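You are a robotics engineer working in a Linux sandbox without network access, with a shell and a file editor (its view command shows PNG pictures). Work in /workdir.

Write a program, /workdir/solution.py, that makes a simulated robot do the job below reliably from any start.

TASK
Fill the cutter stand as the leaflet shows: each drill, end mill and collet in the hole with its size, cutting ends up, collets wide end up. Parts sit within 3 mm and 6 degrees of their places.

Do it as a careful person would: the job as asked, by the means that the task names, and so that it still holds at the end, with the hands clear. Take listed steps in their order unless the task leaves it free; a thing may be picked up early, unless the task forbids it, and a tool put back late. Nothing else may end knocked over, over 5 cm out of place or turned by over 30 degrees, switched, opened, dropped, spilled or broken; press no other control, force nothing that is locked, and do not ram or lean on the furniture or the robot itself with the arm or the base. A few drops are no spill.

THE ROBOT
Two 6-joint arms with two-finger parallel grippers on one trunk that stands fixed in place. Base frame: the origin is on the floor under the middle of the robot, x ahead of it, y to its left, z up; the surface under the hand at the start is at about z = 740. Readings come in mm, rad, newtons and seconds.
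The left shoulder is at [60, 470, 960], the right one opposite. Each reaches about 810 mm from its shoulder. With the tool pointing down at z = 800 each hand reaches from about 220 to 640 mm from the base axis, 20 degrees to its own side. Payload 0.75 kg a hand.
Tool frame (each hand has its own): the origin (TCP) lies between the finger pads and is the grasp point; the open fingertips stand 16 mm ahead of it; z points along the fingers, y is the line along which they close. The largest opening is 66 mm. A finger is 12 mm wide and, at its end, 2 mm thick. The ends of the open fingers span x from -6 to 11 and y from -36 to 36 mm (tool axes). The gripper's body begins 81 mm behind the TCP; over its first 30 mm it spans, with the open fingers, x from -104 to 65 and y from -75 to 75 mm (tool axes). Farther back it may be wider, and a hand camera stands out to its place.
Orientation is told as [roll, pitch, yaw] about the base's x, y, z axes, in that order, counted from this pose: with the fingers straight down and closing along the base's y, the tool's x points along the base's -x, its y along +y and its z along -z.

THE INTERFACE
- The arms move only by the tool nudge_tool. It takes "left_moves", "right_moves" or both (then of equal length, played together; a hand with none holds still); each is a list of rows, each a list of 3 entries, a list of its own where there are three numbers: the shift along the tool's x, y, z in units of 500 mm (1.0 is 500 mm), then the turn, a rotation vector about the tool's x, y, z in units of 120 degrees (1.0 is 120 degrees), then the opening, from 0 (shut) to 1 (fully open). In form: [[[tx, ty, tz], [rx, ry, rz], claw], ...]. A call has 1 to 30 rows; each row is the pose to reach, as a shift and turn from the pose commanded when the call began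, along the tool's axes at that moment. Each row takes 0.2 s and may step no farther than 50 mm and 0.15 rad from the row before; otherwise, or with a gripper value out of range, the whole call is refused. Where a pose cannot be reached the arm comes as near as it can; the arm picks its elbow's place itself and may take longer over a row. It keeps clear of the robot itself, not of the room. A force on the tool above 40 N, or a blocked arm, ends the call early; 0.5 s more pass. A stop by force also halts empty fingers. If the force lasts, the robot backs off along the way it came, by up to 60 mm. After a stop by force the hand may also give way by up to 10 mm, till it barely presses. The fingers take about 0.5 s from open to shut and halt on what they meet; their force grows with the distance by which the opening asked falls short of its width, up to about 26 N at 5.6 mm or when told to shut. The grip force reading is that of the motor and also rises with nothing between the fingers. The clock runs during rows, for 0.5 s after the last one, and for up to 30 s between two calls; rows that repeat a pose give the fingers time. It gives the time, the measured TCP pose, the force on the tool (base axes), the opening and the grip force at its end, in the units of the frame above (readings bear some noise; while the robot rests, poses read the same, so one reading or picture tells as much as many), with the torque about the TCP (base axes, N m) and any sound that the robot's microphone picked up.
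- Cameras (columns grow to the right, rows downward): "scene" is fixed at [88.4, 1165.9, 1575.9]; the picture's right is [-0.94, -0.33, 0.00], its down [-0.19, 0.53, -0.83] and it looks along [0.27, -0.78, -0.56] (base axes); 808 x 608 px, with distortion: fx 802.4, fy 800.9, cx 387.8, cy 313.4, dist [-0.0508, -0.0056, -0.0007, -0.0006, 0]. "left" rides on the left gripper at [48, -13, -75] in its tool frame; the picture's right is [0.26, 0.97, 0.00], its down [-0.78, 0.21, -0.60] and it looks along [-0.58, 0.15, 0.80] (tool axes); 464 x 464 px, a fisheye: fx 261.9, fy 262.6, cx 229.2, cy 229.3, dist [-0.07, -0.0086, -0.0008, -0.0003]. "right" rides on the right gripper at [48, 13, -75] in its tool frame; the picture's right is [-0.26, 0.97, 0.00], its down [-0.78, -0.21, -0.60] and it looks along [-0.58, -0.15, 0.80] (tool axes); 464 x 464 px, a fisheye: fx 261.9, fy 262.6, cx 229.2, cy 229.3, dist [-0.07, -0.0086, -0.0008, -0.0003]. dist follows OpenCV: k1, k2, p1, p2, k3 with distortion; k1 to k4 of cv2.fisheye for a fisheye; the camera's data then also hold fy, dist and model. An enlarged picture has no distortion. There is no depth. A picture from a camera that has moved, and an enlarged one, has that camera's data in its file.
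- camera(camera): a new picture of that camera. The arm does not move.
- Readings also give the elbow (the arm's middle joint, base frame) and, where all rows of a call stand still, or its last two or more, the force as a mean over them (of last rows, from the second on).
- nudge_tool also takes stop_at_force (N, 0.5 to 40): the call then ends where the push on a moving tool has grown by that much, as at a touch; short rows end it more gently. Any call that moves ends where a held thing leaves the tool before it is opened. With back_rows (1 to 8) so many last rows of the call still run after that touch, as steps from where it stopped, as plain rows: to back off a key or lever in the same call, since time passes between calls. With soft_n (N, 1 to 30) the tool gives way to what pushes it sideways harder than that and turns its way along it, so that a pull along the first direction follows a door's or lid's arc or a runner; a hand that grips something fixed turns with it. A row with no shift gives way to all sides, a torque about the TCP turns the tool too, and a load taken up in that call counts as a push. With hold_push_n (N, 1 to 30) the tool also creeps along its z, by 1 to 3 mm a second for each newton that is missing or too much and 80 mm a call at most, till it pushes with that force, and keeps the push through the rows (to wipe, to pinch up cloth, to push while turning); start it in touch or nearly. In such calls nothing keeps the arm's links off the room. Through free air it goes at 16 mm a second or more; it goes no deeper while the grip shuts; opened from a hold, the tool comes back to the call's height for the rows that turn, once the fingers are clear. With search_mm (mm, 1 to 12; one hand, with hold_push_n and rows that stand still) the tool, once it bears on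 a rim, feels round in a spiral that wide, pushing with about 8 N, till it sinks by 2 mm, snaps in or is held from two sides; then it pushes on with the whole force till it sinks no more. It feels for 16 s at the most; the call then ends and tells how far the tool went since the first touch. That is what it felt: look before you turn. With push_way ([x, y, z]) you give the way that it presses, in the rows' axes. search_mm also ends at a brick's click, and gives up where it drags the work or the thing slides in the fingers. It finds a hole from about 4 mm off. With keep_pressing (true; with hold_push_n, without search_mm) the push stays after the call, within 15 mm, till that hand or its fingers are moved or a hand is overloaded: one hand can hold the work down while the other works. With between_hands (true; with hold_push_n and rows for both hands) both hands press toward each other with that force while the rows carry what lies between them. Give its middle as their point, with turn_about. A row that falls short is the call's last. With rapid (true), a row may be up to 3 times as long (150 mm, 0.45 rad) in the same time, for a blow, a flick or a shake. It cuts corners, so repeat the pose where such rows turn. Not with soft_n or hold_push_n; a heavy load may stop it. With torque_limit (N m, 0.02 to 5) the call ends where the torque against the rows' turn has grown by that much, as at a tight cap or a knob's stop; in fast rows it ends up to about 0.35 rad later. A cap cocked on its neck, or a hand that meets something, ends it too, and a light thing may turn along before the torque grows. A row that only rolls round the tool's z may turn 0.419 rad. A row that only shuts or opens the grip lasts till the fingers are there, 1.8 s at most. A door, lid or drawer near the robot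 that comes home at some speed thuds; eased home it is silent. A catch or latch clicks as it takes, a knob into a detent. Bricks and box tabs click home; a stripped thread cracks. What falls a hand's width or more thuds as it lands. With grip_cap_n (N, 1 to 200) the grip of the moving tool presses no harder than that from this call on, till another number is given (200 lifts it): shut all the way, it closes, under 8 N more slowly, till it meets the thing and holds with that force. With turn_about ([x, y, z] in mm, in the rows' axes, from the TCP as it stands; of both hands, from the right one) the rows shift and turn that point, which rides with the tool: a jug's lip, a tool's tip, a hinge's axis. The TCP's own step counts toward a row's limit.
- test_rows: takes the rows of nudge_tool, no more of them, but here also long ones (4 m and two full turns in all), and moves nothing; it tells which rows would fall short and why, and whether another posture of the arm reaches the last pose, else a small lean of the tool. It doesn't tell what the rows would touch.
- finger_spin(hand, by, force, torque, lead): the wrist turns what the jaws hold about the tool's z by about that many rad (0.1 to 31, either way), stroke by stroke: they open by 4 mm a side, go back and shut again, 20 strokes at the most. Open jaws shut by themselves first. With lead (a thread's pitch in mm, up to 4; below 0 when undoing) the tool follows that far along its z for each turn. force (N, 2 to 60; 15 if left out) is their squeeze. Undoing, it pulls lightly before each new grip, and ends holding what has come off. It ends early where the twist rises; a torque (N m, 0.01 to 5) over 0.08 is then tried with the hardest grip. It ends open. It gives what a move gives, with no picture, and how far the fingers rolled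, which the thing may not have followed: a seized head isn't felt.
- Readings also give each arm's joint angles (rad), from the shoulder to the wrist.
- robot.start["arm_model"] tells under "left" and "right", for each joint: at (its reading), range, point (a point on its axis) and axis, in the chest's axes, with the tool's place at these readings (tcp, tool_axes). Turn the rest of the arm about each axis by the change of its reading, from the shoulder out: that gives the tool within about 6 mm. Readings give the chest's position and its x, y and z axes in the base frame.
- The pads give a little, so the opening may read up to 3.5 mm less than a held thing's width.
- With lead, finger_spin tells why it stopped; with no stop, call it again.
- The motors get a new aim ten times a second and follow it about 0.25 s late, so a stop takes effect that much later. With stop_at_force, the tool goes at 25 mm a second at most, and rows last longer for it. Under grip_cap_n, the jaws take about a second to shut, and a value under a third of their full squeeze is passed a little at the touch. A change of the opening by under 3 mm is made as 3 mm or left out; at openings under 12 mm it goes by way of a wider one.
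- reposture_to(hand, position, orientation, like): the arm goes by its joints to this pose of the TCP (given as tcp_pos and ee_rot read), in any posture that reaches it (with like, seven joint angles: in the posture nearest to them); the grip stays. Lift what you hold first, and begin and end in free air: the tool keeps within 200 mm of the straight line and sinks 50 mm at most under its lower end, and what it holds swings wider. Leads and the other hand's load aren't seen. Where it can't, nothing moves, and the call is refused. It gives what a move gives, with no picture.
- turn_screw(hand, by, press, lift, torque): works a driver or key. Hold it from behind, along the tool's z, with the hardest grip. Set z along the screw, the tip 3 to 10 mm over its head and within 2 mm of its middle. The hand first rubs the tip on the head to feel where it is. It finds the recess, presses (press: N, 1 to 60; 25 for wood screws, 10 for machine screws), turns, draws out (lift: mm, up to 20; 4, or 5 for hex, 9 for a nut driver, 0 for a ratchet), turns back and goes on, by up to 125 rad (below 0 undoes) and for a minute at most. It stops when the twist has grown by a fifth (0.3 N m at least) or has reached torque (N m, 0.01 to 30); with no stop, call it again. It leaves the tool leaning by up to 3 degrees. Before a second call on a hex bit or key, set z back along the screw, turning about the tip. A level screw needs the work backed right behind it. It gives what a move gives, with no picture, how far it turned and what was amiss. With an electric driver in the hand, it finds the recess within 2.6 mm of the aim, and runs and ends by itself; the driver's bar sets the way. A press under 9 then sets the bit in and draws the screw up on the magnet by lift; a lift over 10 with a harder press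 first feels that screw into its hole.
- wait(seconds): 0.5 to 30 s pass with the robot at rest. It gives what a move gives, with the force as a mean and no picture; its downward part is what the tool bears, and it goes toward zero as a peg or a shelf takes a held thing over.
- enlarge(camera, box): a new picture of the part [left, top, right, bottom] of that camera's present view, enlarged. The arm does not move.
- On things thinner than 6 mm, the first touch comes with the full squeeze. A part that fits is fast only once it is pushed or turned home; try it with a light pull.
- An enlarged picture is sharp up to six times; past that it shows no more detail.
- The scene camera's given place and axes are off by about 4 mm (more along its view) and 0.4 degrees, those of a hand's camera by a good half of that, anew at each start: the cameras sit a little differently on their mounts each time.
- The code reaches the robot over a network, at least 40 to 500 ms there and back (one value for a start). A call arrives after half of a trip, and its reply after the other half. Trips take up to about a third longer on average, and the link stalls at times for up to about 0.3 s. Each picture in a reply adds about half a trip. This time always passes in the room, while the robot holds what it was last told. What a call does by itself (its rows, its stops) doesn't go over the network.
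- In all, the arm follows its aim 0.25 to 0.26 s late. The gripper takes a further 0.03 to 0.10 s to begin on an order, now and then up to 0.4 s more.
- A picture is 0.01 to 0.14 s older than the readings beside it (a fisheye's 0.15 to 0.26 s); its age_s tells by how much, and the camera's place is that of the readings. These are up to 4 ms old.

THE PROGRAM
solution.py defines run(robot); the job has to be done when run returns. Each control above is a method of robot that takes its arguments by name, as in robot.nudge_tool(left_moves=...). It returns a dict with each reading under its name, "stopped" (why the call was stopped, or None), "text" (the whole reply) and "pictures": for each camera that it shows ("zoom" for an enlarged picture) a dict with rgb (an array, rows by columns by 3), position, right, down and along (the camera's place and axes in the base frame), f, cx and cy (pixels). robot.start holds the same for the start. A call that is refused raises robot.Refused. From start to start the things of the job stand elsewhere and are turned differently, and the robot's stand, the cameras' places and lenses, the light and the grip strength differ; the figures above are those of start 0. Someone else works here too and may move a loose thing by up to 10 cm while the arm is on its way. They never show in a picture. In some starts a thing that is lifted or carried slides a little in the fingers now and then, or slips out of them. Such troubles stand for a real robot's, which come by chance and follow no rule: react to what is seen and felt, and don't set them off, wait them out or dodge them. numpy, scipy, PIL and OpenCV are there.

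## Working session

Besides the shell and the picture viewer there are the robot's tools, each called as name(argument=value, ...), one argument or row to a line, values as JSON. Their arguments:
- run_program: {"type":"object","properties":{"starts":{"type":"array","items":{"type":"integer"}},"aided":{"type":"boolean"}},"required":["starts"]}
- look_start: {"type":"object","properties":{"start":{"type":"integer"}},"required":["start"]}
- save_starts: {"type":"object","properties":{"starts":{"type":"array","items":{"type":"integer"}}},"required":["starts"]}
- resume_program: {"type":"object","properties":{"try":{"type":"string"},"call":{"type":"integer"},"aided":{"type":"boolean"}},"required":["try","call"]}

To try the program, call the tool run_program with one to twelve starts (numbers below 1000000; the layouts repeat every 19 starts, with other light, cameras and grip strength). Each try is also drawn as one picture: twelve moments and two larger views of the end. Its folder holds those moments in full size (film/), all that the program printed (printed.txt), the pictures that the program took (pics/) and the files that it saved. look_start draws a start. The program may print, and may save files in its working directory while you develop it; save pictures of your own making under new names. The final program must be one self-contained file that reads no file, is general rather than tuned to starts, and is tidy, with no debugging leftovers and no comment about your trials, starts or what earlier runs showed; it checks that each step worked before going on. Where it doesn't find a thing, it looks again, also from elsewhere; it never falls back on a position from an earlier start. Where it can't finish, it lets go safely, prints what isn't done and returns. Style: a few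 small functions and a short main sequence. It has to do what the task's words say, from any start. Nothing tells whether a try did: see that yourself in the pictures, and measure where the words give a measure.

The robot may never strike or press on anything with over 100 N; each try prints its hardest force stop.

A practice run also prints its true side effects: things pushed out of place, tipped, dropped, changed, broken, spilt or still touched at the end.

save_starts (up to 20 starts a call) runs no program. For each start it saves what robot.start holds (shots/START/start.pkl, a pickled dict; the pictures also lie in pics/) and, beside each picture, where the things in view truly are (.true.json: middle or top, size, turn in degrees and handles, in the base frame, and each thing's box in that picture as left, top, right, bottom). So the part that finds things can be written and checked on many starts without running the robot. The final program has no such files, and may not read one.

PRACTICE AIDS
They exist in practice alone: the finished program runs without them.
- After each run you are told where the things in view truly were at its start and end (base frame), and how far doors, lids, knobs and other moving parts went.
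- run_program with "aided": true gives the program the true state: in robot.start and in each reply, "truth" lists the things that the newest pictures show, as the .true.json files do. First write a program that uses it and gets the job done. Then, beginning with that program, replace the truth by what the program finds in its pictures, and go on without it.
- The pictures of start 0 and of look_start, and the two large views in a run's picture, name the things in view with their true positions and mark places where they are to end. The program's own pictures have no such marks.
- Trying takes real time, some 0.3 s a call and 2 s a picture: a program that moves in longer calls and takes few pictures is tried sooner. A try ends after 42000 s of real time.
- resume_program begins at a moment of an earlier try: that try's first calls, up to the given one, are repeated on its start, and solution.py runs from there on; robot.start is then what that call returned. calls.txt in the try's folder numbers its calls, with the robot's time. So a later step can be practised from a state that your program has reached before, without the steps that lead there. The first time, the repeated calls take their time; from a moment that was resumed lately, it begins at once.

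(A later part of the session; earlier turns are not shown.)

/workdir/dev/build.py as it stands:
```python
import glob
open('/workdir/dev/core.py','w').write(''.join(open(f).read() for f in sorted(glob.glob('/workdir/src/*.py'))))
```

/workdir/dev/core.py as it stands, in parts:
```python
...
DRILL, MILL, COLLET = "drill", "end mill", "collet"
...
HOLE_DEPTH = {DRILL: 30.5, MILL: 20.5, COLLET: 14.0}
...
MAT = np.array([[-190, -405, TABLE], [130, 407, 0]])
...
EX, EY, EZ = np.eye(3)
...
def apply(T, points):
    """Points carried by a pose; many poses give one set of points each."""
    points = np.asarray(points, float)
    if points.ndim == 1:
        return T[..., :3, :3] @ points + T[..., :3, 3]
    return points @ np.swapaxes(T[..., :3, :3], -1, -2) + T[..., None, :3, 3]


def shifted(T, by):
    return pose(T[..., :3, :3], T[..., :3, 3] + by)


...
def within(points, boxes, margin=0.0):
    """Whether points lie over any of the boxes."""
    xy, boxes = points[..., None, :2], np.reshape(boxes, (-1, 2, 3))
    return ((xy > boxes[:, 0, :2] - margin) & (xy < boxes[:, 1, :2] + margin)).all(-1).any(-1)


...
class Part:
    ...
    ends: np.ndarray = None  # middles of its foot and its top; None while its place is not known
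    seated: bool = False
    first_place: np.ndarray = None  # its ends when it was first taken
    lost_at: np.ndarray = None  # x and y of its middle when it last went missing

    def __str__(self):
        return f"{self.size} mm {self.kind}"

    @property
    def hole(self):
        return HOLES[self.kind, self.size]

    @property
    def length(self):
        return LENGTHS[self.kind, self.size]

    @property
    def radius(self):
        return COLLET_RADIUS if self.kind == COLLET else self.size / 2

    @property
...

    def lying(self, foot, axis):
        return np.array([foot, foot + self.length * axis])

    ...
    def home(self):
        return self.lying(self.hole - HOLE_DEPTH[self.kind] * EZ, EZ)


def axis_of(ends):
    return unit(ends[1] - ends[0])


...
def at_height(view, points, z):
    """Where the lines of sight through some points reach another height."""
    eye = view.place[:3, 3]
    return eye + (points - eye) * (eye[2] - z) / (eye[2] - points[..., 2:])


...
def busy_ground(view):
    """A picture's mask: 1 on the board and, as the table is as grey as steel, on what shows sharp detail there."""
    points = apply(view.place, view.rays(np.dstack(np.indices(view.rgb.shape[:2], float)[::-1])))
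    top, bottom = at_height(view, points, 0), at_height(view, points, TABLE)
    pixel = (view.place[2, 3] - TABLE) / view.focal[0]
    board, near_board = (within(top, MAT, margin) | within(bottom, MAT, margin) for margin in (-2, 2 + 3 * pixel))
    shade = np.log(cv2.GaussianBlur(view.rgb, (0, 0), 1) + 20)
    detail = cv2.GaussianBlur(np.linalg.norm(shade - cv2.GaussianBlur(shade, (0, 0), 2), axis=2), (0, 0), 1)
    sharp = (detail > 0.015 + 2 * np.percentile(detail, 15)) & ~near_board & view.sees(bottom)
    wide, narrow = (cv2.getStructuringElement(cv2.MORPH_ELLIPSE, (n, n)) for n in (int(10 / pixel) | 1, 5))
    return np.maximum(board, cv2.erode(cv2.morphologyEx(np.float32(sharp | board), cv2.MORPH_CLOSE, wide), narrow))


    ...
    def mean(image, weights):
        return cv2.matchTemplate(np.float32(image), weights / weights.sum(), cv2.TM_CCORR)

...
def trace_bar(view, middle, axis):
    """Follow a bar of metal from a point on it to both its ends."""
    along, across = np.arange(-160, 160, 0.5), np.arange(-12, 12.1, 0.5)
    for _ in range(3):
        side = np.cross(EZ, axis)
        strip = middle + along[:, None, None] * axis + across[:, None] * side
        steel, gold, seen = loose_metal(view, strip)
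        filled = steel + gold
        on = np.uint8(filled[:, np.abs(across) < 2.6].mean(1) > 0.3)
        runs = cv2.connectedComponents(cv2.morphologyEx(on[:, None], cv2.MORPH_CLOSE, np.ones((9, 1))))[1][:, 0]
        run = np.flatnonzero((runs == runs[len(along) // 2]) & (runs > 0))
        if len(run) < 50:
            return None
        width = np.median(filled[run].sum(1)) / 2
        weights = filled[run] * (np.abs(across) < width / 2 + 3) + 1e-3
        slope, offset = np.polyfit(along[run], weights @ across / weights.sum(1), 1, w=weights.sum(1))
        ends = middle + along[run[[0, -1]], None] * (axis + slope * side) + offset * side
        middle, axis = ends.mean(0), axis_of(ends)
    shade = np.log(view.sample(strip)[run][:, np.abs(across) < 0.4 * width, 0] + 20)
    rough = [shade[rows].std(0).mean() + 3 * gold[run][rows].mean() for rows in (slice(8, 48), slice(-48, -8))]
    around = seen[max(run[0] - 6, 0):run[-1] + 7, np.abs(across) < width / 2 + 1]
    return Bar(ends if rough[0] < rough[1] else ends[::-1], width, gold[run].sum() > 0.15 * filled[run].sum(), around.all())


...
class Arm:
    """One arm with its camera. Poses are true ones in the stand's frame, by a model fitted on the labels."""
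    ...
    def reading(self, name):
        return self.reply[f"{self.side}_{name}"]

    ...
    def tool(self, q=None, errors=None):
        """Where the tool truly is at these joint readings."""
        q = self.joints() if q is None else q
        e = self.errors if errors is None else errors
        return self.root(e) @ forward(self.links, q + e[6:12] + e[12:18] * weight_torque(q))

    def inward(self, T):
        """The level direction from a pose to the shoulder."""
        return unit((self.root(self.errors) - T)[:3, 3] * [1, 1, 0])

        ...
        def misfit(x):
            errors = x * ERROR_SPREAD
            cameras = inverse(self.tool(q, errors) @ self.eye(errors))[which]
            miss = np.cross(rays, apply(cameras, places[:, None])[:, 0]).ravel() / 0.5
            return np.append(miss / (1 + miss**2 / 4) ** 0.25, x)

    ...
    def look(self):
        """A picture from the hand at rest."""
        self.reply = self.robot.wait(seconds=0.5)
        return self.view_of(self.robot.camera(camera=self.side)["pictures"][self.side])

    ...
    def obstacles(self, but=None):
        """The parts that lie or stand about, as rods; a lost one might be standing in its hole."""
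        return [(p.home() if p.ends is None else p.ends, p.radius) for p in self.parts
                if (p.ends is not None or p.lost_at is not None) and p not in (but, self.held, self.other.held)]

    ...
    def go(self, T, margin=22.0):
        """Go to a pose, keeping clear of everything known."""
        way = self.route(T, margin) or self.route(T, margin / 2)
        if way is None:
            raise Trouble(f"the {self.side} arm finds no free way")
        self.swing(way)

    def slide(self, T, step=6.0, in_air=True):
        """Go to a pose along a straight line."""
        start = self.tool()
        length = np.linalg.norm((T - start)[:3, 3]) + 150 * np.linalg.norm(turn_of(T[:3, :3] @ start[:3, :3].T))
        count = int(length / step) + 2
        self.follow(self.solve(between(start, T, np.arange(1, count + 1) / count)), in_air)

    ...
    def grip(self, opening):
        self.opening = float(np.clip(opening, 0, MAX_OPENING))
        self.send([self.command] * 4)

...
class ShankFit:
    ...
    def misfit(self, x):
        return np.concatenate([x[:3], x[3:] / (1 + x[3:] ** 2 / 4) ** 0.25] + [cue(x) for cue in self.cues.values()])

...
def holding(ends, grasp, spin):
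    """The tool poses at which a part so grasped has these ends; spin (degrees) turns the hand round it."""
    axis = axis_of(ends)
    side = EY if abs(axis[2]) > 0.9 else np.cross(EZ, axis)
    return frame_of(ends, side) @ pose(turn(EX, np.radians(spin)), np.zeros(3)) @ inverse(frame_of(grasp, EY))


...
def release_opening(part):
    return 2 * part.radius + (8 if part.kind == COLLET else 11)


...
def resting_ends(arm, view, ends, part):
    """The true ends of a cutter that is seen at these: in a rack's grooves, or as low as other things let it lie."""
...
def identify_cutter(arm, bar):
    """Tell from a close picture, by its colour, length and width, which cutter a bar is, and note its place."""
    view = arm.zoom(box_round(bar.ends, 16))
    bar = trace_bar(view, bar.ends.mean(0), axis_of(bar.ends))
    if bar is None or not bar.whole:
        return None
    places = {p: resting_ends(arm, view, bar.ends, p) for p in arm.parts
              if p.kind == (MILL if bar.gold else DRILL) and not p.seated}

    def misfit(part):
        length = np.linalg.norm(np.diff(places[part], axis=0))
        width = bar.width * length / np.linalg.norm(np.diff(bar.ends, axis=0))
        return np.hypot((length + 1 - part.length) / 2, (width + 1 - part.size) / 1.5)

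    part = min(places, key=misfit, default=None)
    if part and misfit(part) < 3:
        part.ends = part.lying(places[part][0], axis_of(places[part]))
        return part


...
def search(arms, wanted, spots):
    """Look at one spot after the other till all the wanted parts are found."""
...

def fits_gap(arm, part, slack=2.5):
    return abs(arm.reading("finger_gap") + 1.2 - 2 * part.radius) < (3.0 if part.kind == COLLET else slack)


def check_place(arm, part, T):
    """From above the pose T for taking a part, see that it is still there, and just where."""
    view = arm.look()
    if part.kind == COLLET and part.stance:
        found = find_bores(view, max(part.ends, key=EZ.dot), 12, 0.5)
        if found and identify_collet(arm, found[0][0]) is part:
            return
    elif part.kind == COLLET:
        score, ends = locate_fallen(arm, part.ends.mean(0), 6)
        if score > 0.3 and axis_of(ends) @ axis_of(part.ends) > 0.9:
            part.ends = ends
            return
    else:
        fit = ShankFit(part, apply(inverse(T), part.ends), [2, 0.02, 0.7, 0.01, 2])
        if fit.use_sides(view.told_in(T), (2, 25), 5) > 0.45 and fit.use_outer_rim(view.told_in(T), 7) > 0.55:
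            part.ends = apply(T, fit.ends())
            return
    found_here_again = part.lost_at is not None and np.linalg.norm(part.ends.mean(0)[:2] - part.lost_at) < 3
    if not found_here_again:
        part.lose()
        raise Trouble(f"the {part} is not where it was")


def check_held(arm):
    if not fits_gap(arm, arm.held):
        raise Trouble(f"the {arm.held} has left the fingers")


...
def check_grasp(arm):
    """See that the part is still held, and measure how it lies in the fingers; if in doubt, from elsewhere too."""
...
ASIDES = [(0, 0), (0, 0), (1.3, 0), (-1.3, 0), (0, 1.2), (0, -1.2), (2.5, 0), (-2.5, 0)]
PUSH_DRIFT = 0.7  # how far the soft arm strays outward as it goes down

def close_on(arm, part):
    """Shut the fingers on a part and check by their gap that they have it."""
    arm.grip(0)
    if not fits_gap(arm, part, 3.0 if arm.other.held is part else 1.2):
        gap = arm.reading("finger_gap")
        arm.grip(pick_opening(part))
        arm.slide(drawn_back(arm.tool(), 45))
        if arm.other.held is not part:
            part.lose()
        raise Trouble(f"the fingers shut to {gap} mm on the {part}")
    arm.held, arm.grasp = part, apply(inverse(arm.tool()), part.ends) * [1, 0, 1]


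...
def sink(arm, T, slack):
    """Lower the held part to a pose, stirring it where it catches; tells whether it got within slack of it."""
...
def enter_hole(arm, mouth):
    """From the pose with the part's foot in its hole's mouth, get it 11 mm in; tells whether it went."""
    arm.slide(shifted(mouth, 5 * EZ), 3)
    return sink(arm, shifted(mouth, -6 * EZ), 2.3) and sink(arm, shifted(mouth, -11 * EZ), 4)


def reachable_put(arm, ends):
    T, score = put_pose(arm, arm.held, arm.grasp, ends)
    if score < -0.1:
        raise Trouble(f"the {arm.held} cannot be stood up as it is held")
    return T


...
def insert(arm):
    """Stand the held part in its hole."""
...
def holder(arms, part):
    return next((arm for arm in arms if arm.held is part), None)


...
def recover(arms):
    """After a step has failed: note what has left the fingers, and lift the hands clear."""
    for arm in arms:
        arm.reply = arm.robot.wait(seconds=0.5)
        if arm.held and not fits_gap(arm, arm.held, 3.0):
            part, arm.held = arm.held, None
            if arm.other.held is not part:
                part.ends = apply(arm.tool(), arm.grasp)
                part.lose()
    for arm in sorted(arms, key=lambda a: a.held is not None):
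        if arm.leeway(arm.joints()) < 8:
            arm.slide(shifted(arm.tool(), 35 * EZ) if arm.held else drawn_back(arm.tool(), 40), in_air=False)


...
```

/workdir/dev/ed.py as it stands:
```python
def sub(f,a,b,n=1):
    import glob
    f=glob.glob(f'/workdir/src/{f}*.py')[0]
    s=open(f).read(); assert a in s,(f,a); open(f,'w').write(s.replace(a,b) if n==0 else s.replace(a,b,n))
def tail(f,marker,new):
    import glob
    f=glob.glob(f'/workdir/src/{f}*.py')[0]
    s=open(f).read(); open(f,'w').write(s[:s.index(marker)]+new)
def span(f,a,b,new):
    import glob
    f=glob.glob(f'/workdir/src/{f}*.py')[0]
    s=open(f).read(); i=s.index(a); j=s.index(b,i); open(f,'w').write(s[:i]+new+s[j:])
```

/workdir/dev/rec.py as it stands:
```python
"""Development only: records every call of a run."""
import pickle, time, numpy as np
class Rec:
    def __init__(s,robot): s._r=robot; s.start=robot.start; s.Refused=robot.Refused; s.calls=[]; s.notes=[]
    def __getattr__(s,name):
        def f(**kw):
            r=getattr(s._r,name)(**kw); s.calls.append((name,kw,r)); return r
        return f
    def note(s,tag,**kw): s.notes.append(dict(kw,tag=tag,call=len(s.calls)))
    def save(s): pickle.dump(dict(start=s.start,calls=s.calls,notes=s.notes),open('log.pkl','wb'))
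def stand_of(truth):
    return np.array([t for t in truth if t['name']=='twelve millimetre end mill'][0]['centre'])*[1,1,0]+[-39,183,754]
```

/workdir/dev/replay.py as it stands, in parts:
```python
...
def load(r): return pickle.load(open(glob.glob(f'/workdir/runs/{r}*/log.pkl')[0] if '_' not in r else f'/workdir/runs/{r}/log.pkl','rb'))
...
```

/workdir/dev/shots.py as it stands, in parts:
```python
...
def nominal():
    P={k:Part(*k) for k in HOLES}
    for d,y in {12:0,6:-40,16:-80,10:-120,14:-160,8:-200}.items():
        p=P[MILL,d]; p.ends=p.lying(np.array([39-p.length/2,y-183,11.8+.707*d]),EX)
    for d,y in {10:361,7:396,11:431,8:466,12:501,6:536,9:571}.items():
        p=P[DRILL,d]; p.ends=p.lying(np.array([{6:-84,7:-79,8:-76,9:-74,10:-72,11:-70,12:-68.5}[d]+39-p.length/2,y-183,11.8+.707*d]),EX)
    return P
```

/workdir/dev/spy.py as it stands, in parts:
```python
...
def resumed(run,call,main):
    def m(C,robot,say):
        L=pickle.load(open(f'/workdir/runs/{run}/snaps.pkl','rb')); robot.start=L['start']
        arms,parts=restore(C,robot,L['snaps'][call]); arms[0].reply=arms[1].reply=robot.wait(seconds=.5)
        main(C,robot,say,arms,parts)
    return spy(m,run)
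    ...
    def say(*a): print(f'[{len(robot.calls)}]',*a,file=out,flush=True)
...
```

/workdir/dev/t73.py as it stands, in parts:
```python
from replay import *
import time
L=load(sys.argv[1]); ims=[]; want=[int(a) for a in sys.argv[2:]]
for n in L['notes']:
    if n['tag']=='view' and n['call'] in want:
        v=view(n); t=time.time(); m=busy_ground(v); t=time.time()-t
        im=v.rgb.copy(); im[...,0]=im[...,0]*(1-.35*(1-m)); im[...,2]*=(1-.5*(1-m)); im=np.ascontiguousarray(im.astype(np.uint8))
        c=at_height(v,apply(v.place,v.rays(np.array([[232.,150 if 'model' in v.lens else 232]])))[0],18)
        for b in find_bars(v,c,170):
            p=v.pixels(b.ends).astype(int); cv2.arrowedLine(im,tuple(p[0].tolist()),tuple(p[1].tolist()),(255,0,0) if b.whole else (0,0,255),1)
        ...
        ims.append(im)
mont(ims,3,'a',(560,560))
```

```bash
cd /workdir && cat > dev/e_.py <<'E'
from ed import *
sub('36','''    board, near_board = (within(top, MAT, margin) | within(bottom, MAT, margin) for margin in (-2, 2 + 3 * pixel))
''','''    near_board = within(top, MAT, 6 + 3 * pixel) | within(bottom, MAT, 6 + 3 * pixel)
''')
sub('36','''    return np.maximum(board, cv2.erode(cv2.morphologyEx(np.float32(sharp | board), cv2.MORPH_CLOSE, wide), narrow))
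''','''    things = cv2.erode(cv2.morphologyEx(np.float32(sharp), cv2.MORPH_CLOSE, wide), narrow)
    return np.maximum(within(top, MAT, -2), things)
''')
sub('36','''        on = np.uint8(filled[:, np.abs(across) < 2.6].mean(1) > 0.3)
        runs = cv2.connectedComponents(cv2.morphologyEx(on[:, None], cv2.MORPH_CLOSE, np.ones((9, 1))))[1][:, 0]
''','''        on = np.uint8(filled[:, np.abs(across) < 2.6].mean(1, keepdims=True) > 0.3)
        joined = [cv2.morphologyEx(on, cv2.MORPH_CLOSE, np.ones((gap, 1))) for gap in (9, 55)]
        on_board = within(at_height(view, strip[:, across == 0], 0), MAT, -3)
        runs = cv2.connectedComponents(np.where(on_board, *joined))[1][:, 0]
''')
sub('56','''    places = {p: resting_ends(arm, view, bar.ends, p) for p in arm.parts
              if p.kind == (MILL if bar.gold else DRILL) and not p.seated}
''','''    on_board = within(at_height(view, bar.ends, 0), MAT).all()  # on the table, its shadow blurs its size
    places = {p: resting_ends(arm, view, bar.ends, p) for p in arm.parts
              if p.kind == (MILL if bar.gold else DRILL) and not p.seated and (on_board or p.is_lost)}
''')
sub('56','misfit(part) < 3:','misfit(part) < (3 if on_board else 6):')
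sub('35','''    def lying(self, foot, axis):''','''    @property
    def is_lost(self):
        return self.ends is None and self.lost_at is not None

    def lying(self, foot, axis):''')
sub('40','(p.ends is not None or p.lost_at is not None)','(p.ends is not None or p.is_lost)')
# held or not
span('58','def fits_gap','def check_place','''def is_empty(arm):
    """Whether fingers that were told to shut have nothing between them."""
    return arm.reading("finger_gap") < 1.5


''')
sub('58','if not fits_gap(arm, arm.held):','if is_empty(arm):')
sub('60','''    if not fits_gap(arm, part, 3.0 if arm.other.held is part else 1.2):
        gap = arm.reading("finger_gap")
''','''    gap = arm.reading("finger_gap")
    if abs(gap + PAD_GIVE - 2 * part.radius) > (3.0 if part.kind == COLLET or arm.other.held is part else 1.2):
''')
sub('60','''PUSH_DRIFT = 0.7''','''PAD_GIVE = 1.2  # by how much the fingers' gap reads less than what they hold
PUSH_DRIFT = 0.7''')
sub('60','if arm.held and not fits_gap(arm, arm.held, 3.0):','if arm.held and is_empty(arm):')
E
cd dev && python3 e_.py && cd .. && python3 dev/build.py && cd dev && python3 t73.py 036_start140 171 184 194 195 198 203; grep -n "fits_gap" core.py; python3 - <<'E'
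import sys; sys.path.insert(0,'/workdir/dev')
from replay import *
G=[]
for r in sorted(glob.glob('/workdir/runs/029_*')+glob.glob('/workdir/runs/03[24]_*')):
    L=load(r.split('/')[-1])
    for n,kw,x in L['calls']:
        for s in('left','right'):
            if s+'_moves' in kw and kw[s+'_moves'][-1][2]==0: G.append(x[s+'_finger_gap'])
G=np.array(G); print(len(G),np.unique(G[G<4.6],return_counts=True))
E
```

```text
194 0.09s [  14.63 -431.97  100.17 -468.45] 93.0 18.1 True True
194 0.09s [ -22.16 -504.84  -62.31 -515.72] 41.6 22.2 False False
195 0.07s [  17.55 -436.42  102.17 -467.06] 90.0 15.2 True True
203 0.09s [   2.12 -436.39   92.48 -468.81] 96.0 16.8 True False
203 0.09s [ -39.08 -509.87  -77.57 -511.04] 38.5 19.9 False True
4709 (array([0. , 4.2, 4.3, 4.4, 4.5]), array([16,  2,  9, 14,  1]))
```

```bash
cd /workdir && cat > dev/e7.py <<'E'
"""Practice harness: enters one hole over and over with different presses."""
import numpy as np
def make(name,count,variants,seed=0):
  def main(C,robot,say,arms,parts):
    rng=np.random.default_rng(seed); p={(p.kind,p.size):p for p in parts}[name]; EZ=C.EZ
    arm=C.holder(arms,p); nominal=arm.grasp.copy(); st={}
    f=C.Arm.stir
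    def stir(arm,a,b,pt):
        v=st['v']; i=arm.inward(a); st['n']+=1
        f(arm,C.shifted(a,v[0]*i+v[2]*EZ),C.shifted(b,v[1]*i+v[2]*EZ),pt)
    C.Arm.stir=stir
    arm.go(C.shifted(C.reachable_put(arm,p.home()),(C.HOLE_DEPTH[p.kind]+12)*EZ)); C.check_grasp(arm)
    spin=np.arange(-90,91,5.); H0=C.reachable_put(arm,p.home())
    for k in range(count):
        before=arm.grasp.copy(); Ts=C.holding(p.home(),arm.grasp,spin); H=Ts[np.abs(Ts[:,:3,1]-H0[:3,1]).sum(1).argmin()]
        st.update(v=variants[rng.integers(len(variants))],n=0); aside=np.append(rng.normal(0,.8,2),0)
        mouth=C.shifted(H,C.HOLE_DEPTH[p.kind]*EZ+aside+C.PUSH_DRIFT*arm.inward(H))
        ok=C.enter_hole(arm,mouth); foot=C.apply(arm.tool(),arm.grasp[0])-p.hole
        arm.look(); robot.note('entered',ok=ok,k=k)
        arm.slide(C.shifted(mouth,12*EZ),4,in_air=False); C.check_grasp(arm)
        say('TRIAL',st['v'],st['n'],ok,'out %.1f'%(-foot@arm.inward(H)),'moved %.1f'%np.linalg.norm(arm.grasp[0]-before[0]),'slid %.1f'%((arm.grasp[0]-before[0])@C.axis_of(before)),'aside %.1f %.1f'%(-aside@arm.inward(H),aside@np.cross(EZ,arm.inward(H))))
        if np.linalg.norm(arm.grasp[0]-nominal[0])>4:
            st.update(v=variants[-1],n=0)
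            for _ in range(8):
                Ts=C.holding(p.home(),arm.grasp,spin); H=Ts[np.abs(Ts[:,:3,1]-H0[:3,1]).sum(1).argmin()]
                mouth=C.shifted(H,C.HOLE_DEPTH[p.kind]*EZ+np.append(rng.normal(0,.5,2),0)+C.PUSH_DRIFT*arm.inward(H))
                if C.enter_hole(arm,mouth): break
                arm.slide(C.shifted(mouth,12*EZ),4,in_air=False); C.check_grasp(arm)
            else: return
            C.sink(arm,C.shifted(H,3*EZ),8); arm.held=None; p.ends=p.home(); arm.grip(C.release_opening(p)); arm.slide(H0); C.close_on(arm,p)
            arm.slide(C.shifted(H0,(C.HOLE_DEPTH[p.kind]+12)*EZ),4,in_air=False); arm.grasp=nominal.copy(); C.check_grasp(arm)
  return main
E
cat > dev/s7.py <<'E'
import sys,re,glob,collections,numpy as np
c=collections.defaultdict(list)
for r in sys.argv[1:]:
  for l in open(glob.glob(f'/workdir/runs/{r}*/out.txt')[0]):
    m=re.search(r'TRIAL (\(.*\)) (\d) (\w+) out (\S+) moved (\S+) slid (\S+)',l)
    if m: c[m[1] if m[2]!='0' else 'no stir'].append((m[3]=='True',*map(float,m.groups()[3:])))
for k,v in sorted(c.items()):
    v=np.array(v); ok=v[:,0]>0; print(k,len(v),'ok %.2f'%ok.mean(),'out ok/fail',v[ok,1].mean().round(1),v[~ok,1].mean().round(1) if (~ok).any() else None,'moved ok/fail',v[ok,2].mean().round(1),v[~ok,2].mean().round(1) if (~ok).any() else None,'max slid',np.abs(v[:,3]).max())
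E
python3 - <<'E'
import pickle
for r,k in(('032_start122',226),('032_start111',155),('032_start125',330)):
    S=pickle.load(open(f'/workdir/runs/{r}/snaps.pkl','rb'))['snaps']
    print(r,[(c,[(a['side'][0],S[c]['parts'][a['held']]['size']) for a in S[c]['arms'] if a['held'] is not None]) for c in S if abs(c-k)<16])
E
cat > solution.py <<'E'
import sys; sys.path.insert(0,'/workdir/dev')
from spy import resumed
import e7,importlib; importlib.reload(e7)
run=resumed('032_start122',227,e7.make(('drill',12),70,[(0,0,0),(2.5,5,0),(1.2,3,0)]))
E
```

```text
032_start122 [(218, []), (227, [('l', 12)])]
032_start111 [(145, []), (155, [('l', 8)])]
032_start125 [(320, []), (330, [('r', 14)])]
```

resume_program(
  try="032_start122",
  call=227,
  aided=true,
)

```text
start 122: the program ran to its end; ended at 598 s after 76 calls; force stops 0; side effects: new drill is still touched; picture: runs/037_start122/film.png
truly, at the start (base frame, mm): six millimetre collet middle [567.0, -324.0, 771.0], turned -64.0 degrees; eight millimetre collet middle [358.0, -334.0, 771.0], turned 31.0 degrees; ten millimetre collet middle [332.0, -180.0, 771.0], turned -173.0 degrees; twelve millimetre collet middle [572.0, -398.0, 771.0], turned -39.0 degrees; fourteen millimetre collet middle [570.0, -137.0, 771.0], turned -168.0 degrees; sixteen millimetre collet middle [302.0, -297.0, 771.0], turned -78.0 degrees; six millimetre end mill middle [498.0, -243.0, 770.0], turned -90.0 degrees; eight millimetre end mill middle [498.0, -403.0, 772.0], turned -90.0 degrees; ten millimetre end mill middle [498.0, -323.0, 773.0], turned -90.0 degrees; twelve millimetre end mill middle [498.0, -203.0, 774.0], turned -90.0 degrees; fourteen millimetre end mill middle [498.0, -363.0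, 776.0], turned -90.0 degrees; sixteen millimetre end mill middle [498.0, -283.0, 777.0], turned -90.0 degrees; six millimetre jobber drill middle [414.0, 333.0, 770.0], turned -90.0 degrees; seven millimetre jobber drill middle [419.0, 193.0, 771.0], turned -90.0 degrees; eight millimetre jobber drill middle [422.0, 263.0, 772.0], turned -90.0 degrees; nine millimetre jobber drill middle [424.0, 368.0, 772.0], turned -90.0 degrees
truly, at the end (base frame, mm): six millimetre collet middle [567.0, -324.0, 771.0], turned -64.0 degrees; eight millimetre collet middle [358.0, -334.0, 771.0], turned 31.0 degrees; ten millimetre collet middle [332.0, -180.0, 771.0], turned -173.0 degrees; twelve millimetre collet middle [572.0, -398.0, 771.0], turned -39.0 degrees; fourteen millimetre collet middle [339.0, -80.0, 771.0], turned -167.0 degrees; sixteen millimetre collet middle [302.0, -297.0, 771.0], turned -78.0 degrees; six millimetre end mill middle [498.0, -243.0, 770.0], turned -90.0 degrees; eight millimetre end mill middle [498.0, -403.0, 772.0], turned -90.0 degrees; ten millimetre end mill middle [498.0, -323.0, 773.0], turned -90.0 degrees; twelve millimetre end mill middle [498.0, -203.0, 774.0], turned -90.0 degrees; fourteen millimetre end mill middle [498.0, -363.0, 776.0], turned -90.0 degrees; sixteen millimetre end mill middle [498.0, -283.0, 777.0], turned -90.0 degrees; six millimetre jobber drill middle [517.0, 91.0, 820.0], turned -90.0 degrees; seven millimetre jobber drill middle [517.0, 54.0, 828.0], turned -104.0 degrees; eight millimetre jobber drill middle [517.0, 17.0, 832.0], turned -109.0 degrees; nine millimetre jobber drill middle [517.0, -20.0, 836.0], turned -106.0 degrees
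CRASH ^^^^^^^^^^^
  File "/workdir/dev/core.py", line 902, in slide
    self.follow(self.solve(between(start, T, np.arange(1, count + 1) / count)), in_air)
    ~~~~~~~~~~~^^^^^^^^^^^^^^^^^^^^^^^^^^^^^^^^^^^^^^^^^^^^^^^^^^^^^^^^^^^^^^^^^^^^^^^^
  File "/workdir/dev/core.py", line 844, in follow
    raise Trouble(f"the {self.side} arm cannot take that way")
core.Trouble: the left arm cannot take that way
```

```bash
cd /workdir && python3 dev/s7.py 037 && tail -3 runs/037*/out.txt | cut -c1-200
```

```text
(1.2, 3, 0) 1 ok 0.00 out ok/fail nan -1.6 moved ok/fail nan 0.5 max slid 0.3
(2.5, 5, 0) 1 ok 0.00 out ok/fail nan -2.5 moved ok/fail nan 0.3 max slid 0.2
no stir 1 ok 1.00 out ok/fail -1.5 None moved ok/fail 4.2 None max slid 0.4
core.Trouble: the left arm cannot take that way

[76] real time 180/workdir/dev/s7.py:8: RuntimeWarning: Mean of empty slice.
  v=np.array(v); ok=v[:,0]>0; print(k,len(v),'ok %.2f'%ok.mean(),'out ok/fail',v[ok,1].mean().round(1),v[~ok,1].mean().round(1) if (~ok).any() else None,'moved ok/fail',v[ok,2].mean().round(1),v[~ok,2].mean().round(1) if (~ok).any() else None,'max slid',np.abs(v[:,3]).max())
numpy/_core/_methods.py:144: RuntimeWarning: invalid value encountered in scalar divide
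  ret = ret.dtype.type(ret / rcount)
```

```bash
cd /workdir && grep "^\[" runs/037*/out.txt | cut -c1-150 | head -60
```

```text
[6]   held l [0.88, 0.86, 0.86] foot moved [0.1 0.4 0.3] gap 11.2
[9]   sink False stirred [-1.7  0.7 -1.2]
[15]   held l [0.89, 0.86, 0.86] foot moved [-0.4  0.2  0.1] gap 11.2
[15] TRIAL (1.2, 3, 0) 1 False out -1.6 moved 0.5 slid 0.3 aside -0.5 -0.2
[18]   sink False stirred [-2.2  1.5  0.1]
[24]   held l [0.88, 0.85, 0.85] foot moved [-0.   0.1 -0.3] gap 11.2
[24] TRIAL (2.5, 5, 0) 1 False out -2.5 moved 0.3 slid 0.2 aside 0.4 0.2
[26]   sink True  [ 0.9  0.4 -5.6]
[27]   sink True  [ -0.4   1.6 -12.9]
[37]   held l [0.87, 0.86, 0.86, 0.9, 0.88, 0.87] foot moved [-2.5  0.1  3.3] gap 11.2
[37] TRIAL (2.5, 5, 0) 0 True out -1.5 moved 4.2 slid 0.4 aside 0.0 -1.3
[40]   sink False stirred [-3.2 -0.6 -1.9]
[44]   held l [0.84, 0.83, 0.84] foot moved [-0.4 -0.3 -0.3] gap 11.2
[47]   sink False stirred [-0.8 -0.  -2. ]
[51]   held l [0.87, 0.85, 0.86] foot moved [-0.4  0.3 -0.3] gap 11.2
[54]   sink False stirred [-3.5 -0.3 -1.9]
[58]   held l [0.87, 0.85, 0.86] foot moved [-0.3 -0.  -0.4] gap 11.2
[61]   sink False stirred [-2.2  0.3  0.3]
[65]   held l [0.85, 0.84, 0.85] foot moved [-1.7 -0.1  1. ] gap 11.2
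[68]   sink False stirred [-0.6 -1.3 -2.1]
[76]   held l [0.87, 0.87, 0.87, 0.9, 0.87, 0.87] foot moved [-3.4  0.1  3.1] gap 11.2
[76] Traceback (most recent call last):
[76] real time 180
```

```bash
cd /workdir; ls; wc -l src/*.py; ls runs | tail -20
```

```text
dev
pics
runs
shots
solution.py
src
src_023
src_029
src_033
start0
v
   48 src/10_head.py
   18 src/15_glyphs.py
  126 src/20_geometry.py
  125 src/30_pictures.py
   30 src/32_board.py
  102 src/35_room.py
  188 src/36_finding.py
  283 src/40_arm.py
  130 src/45_outline.py
  123 src/50_plan.py
   56 src/55_setup.py
  128 src/56_survey.py
  141 src/58_checks.py
  253 src/60_steps.py
   39 src/70_main.py
 1790 total
032_start125
032_start126
033_start130
033_start131
033_start132
033_start133
033_start134
033_start135
033_start136
033_start137
033_start138
033_start139
033_start140
033_start141
034_start136
034_start139
034_start140
035_start140
036_start140
037_start122
```

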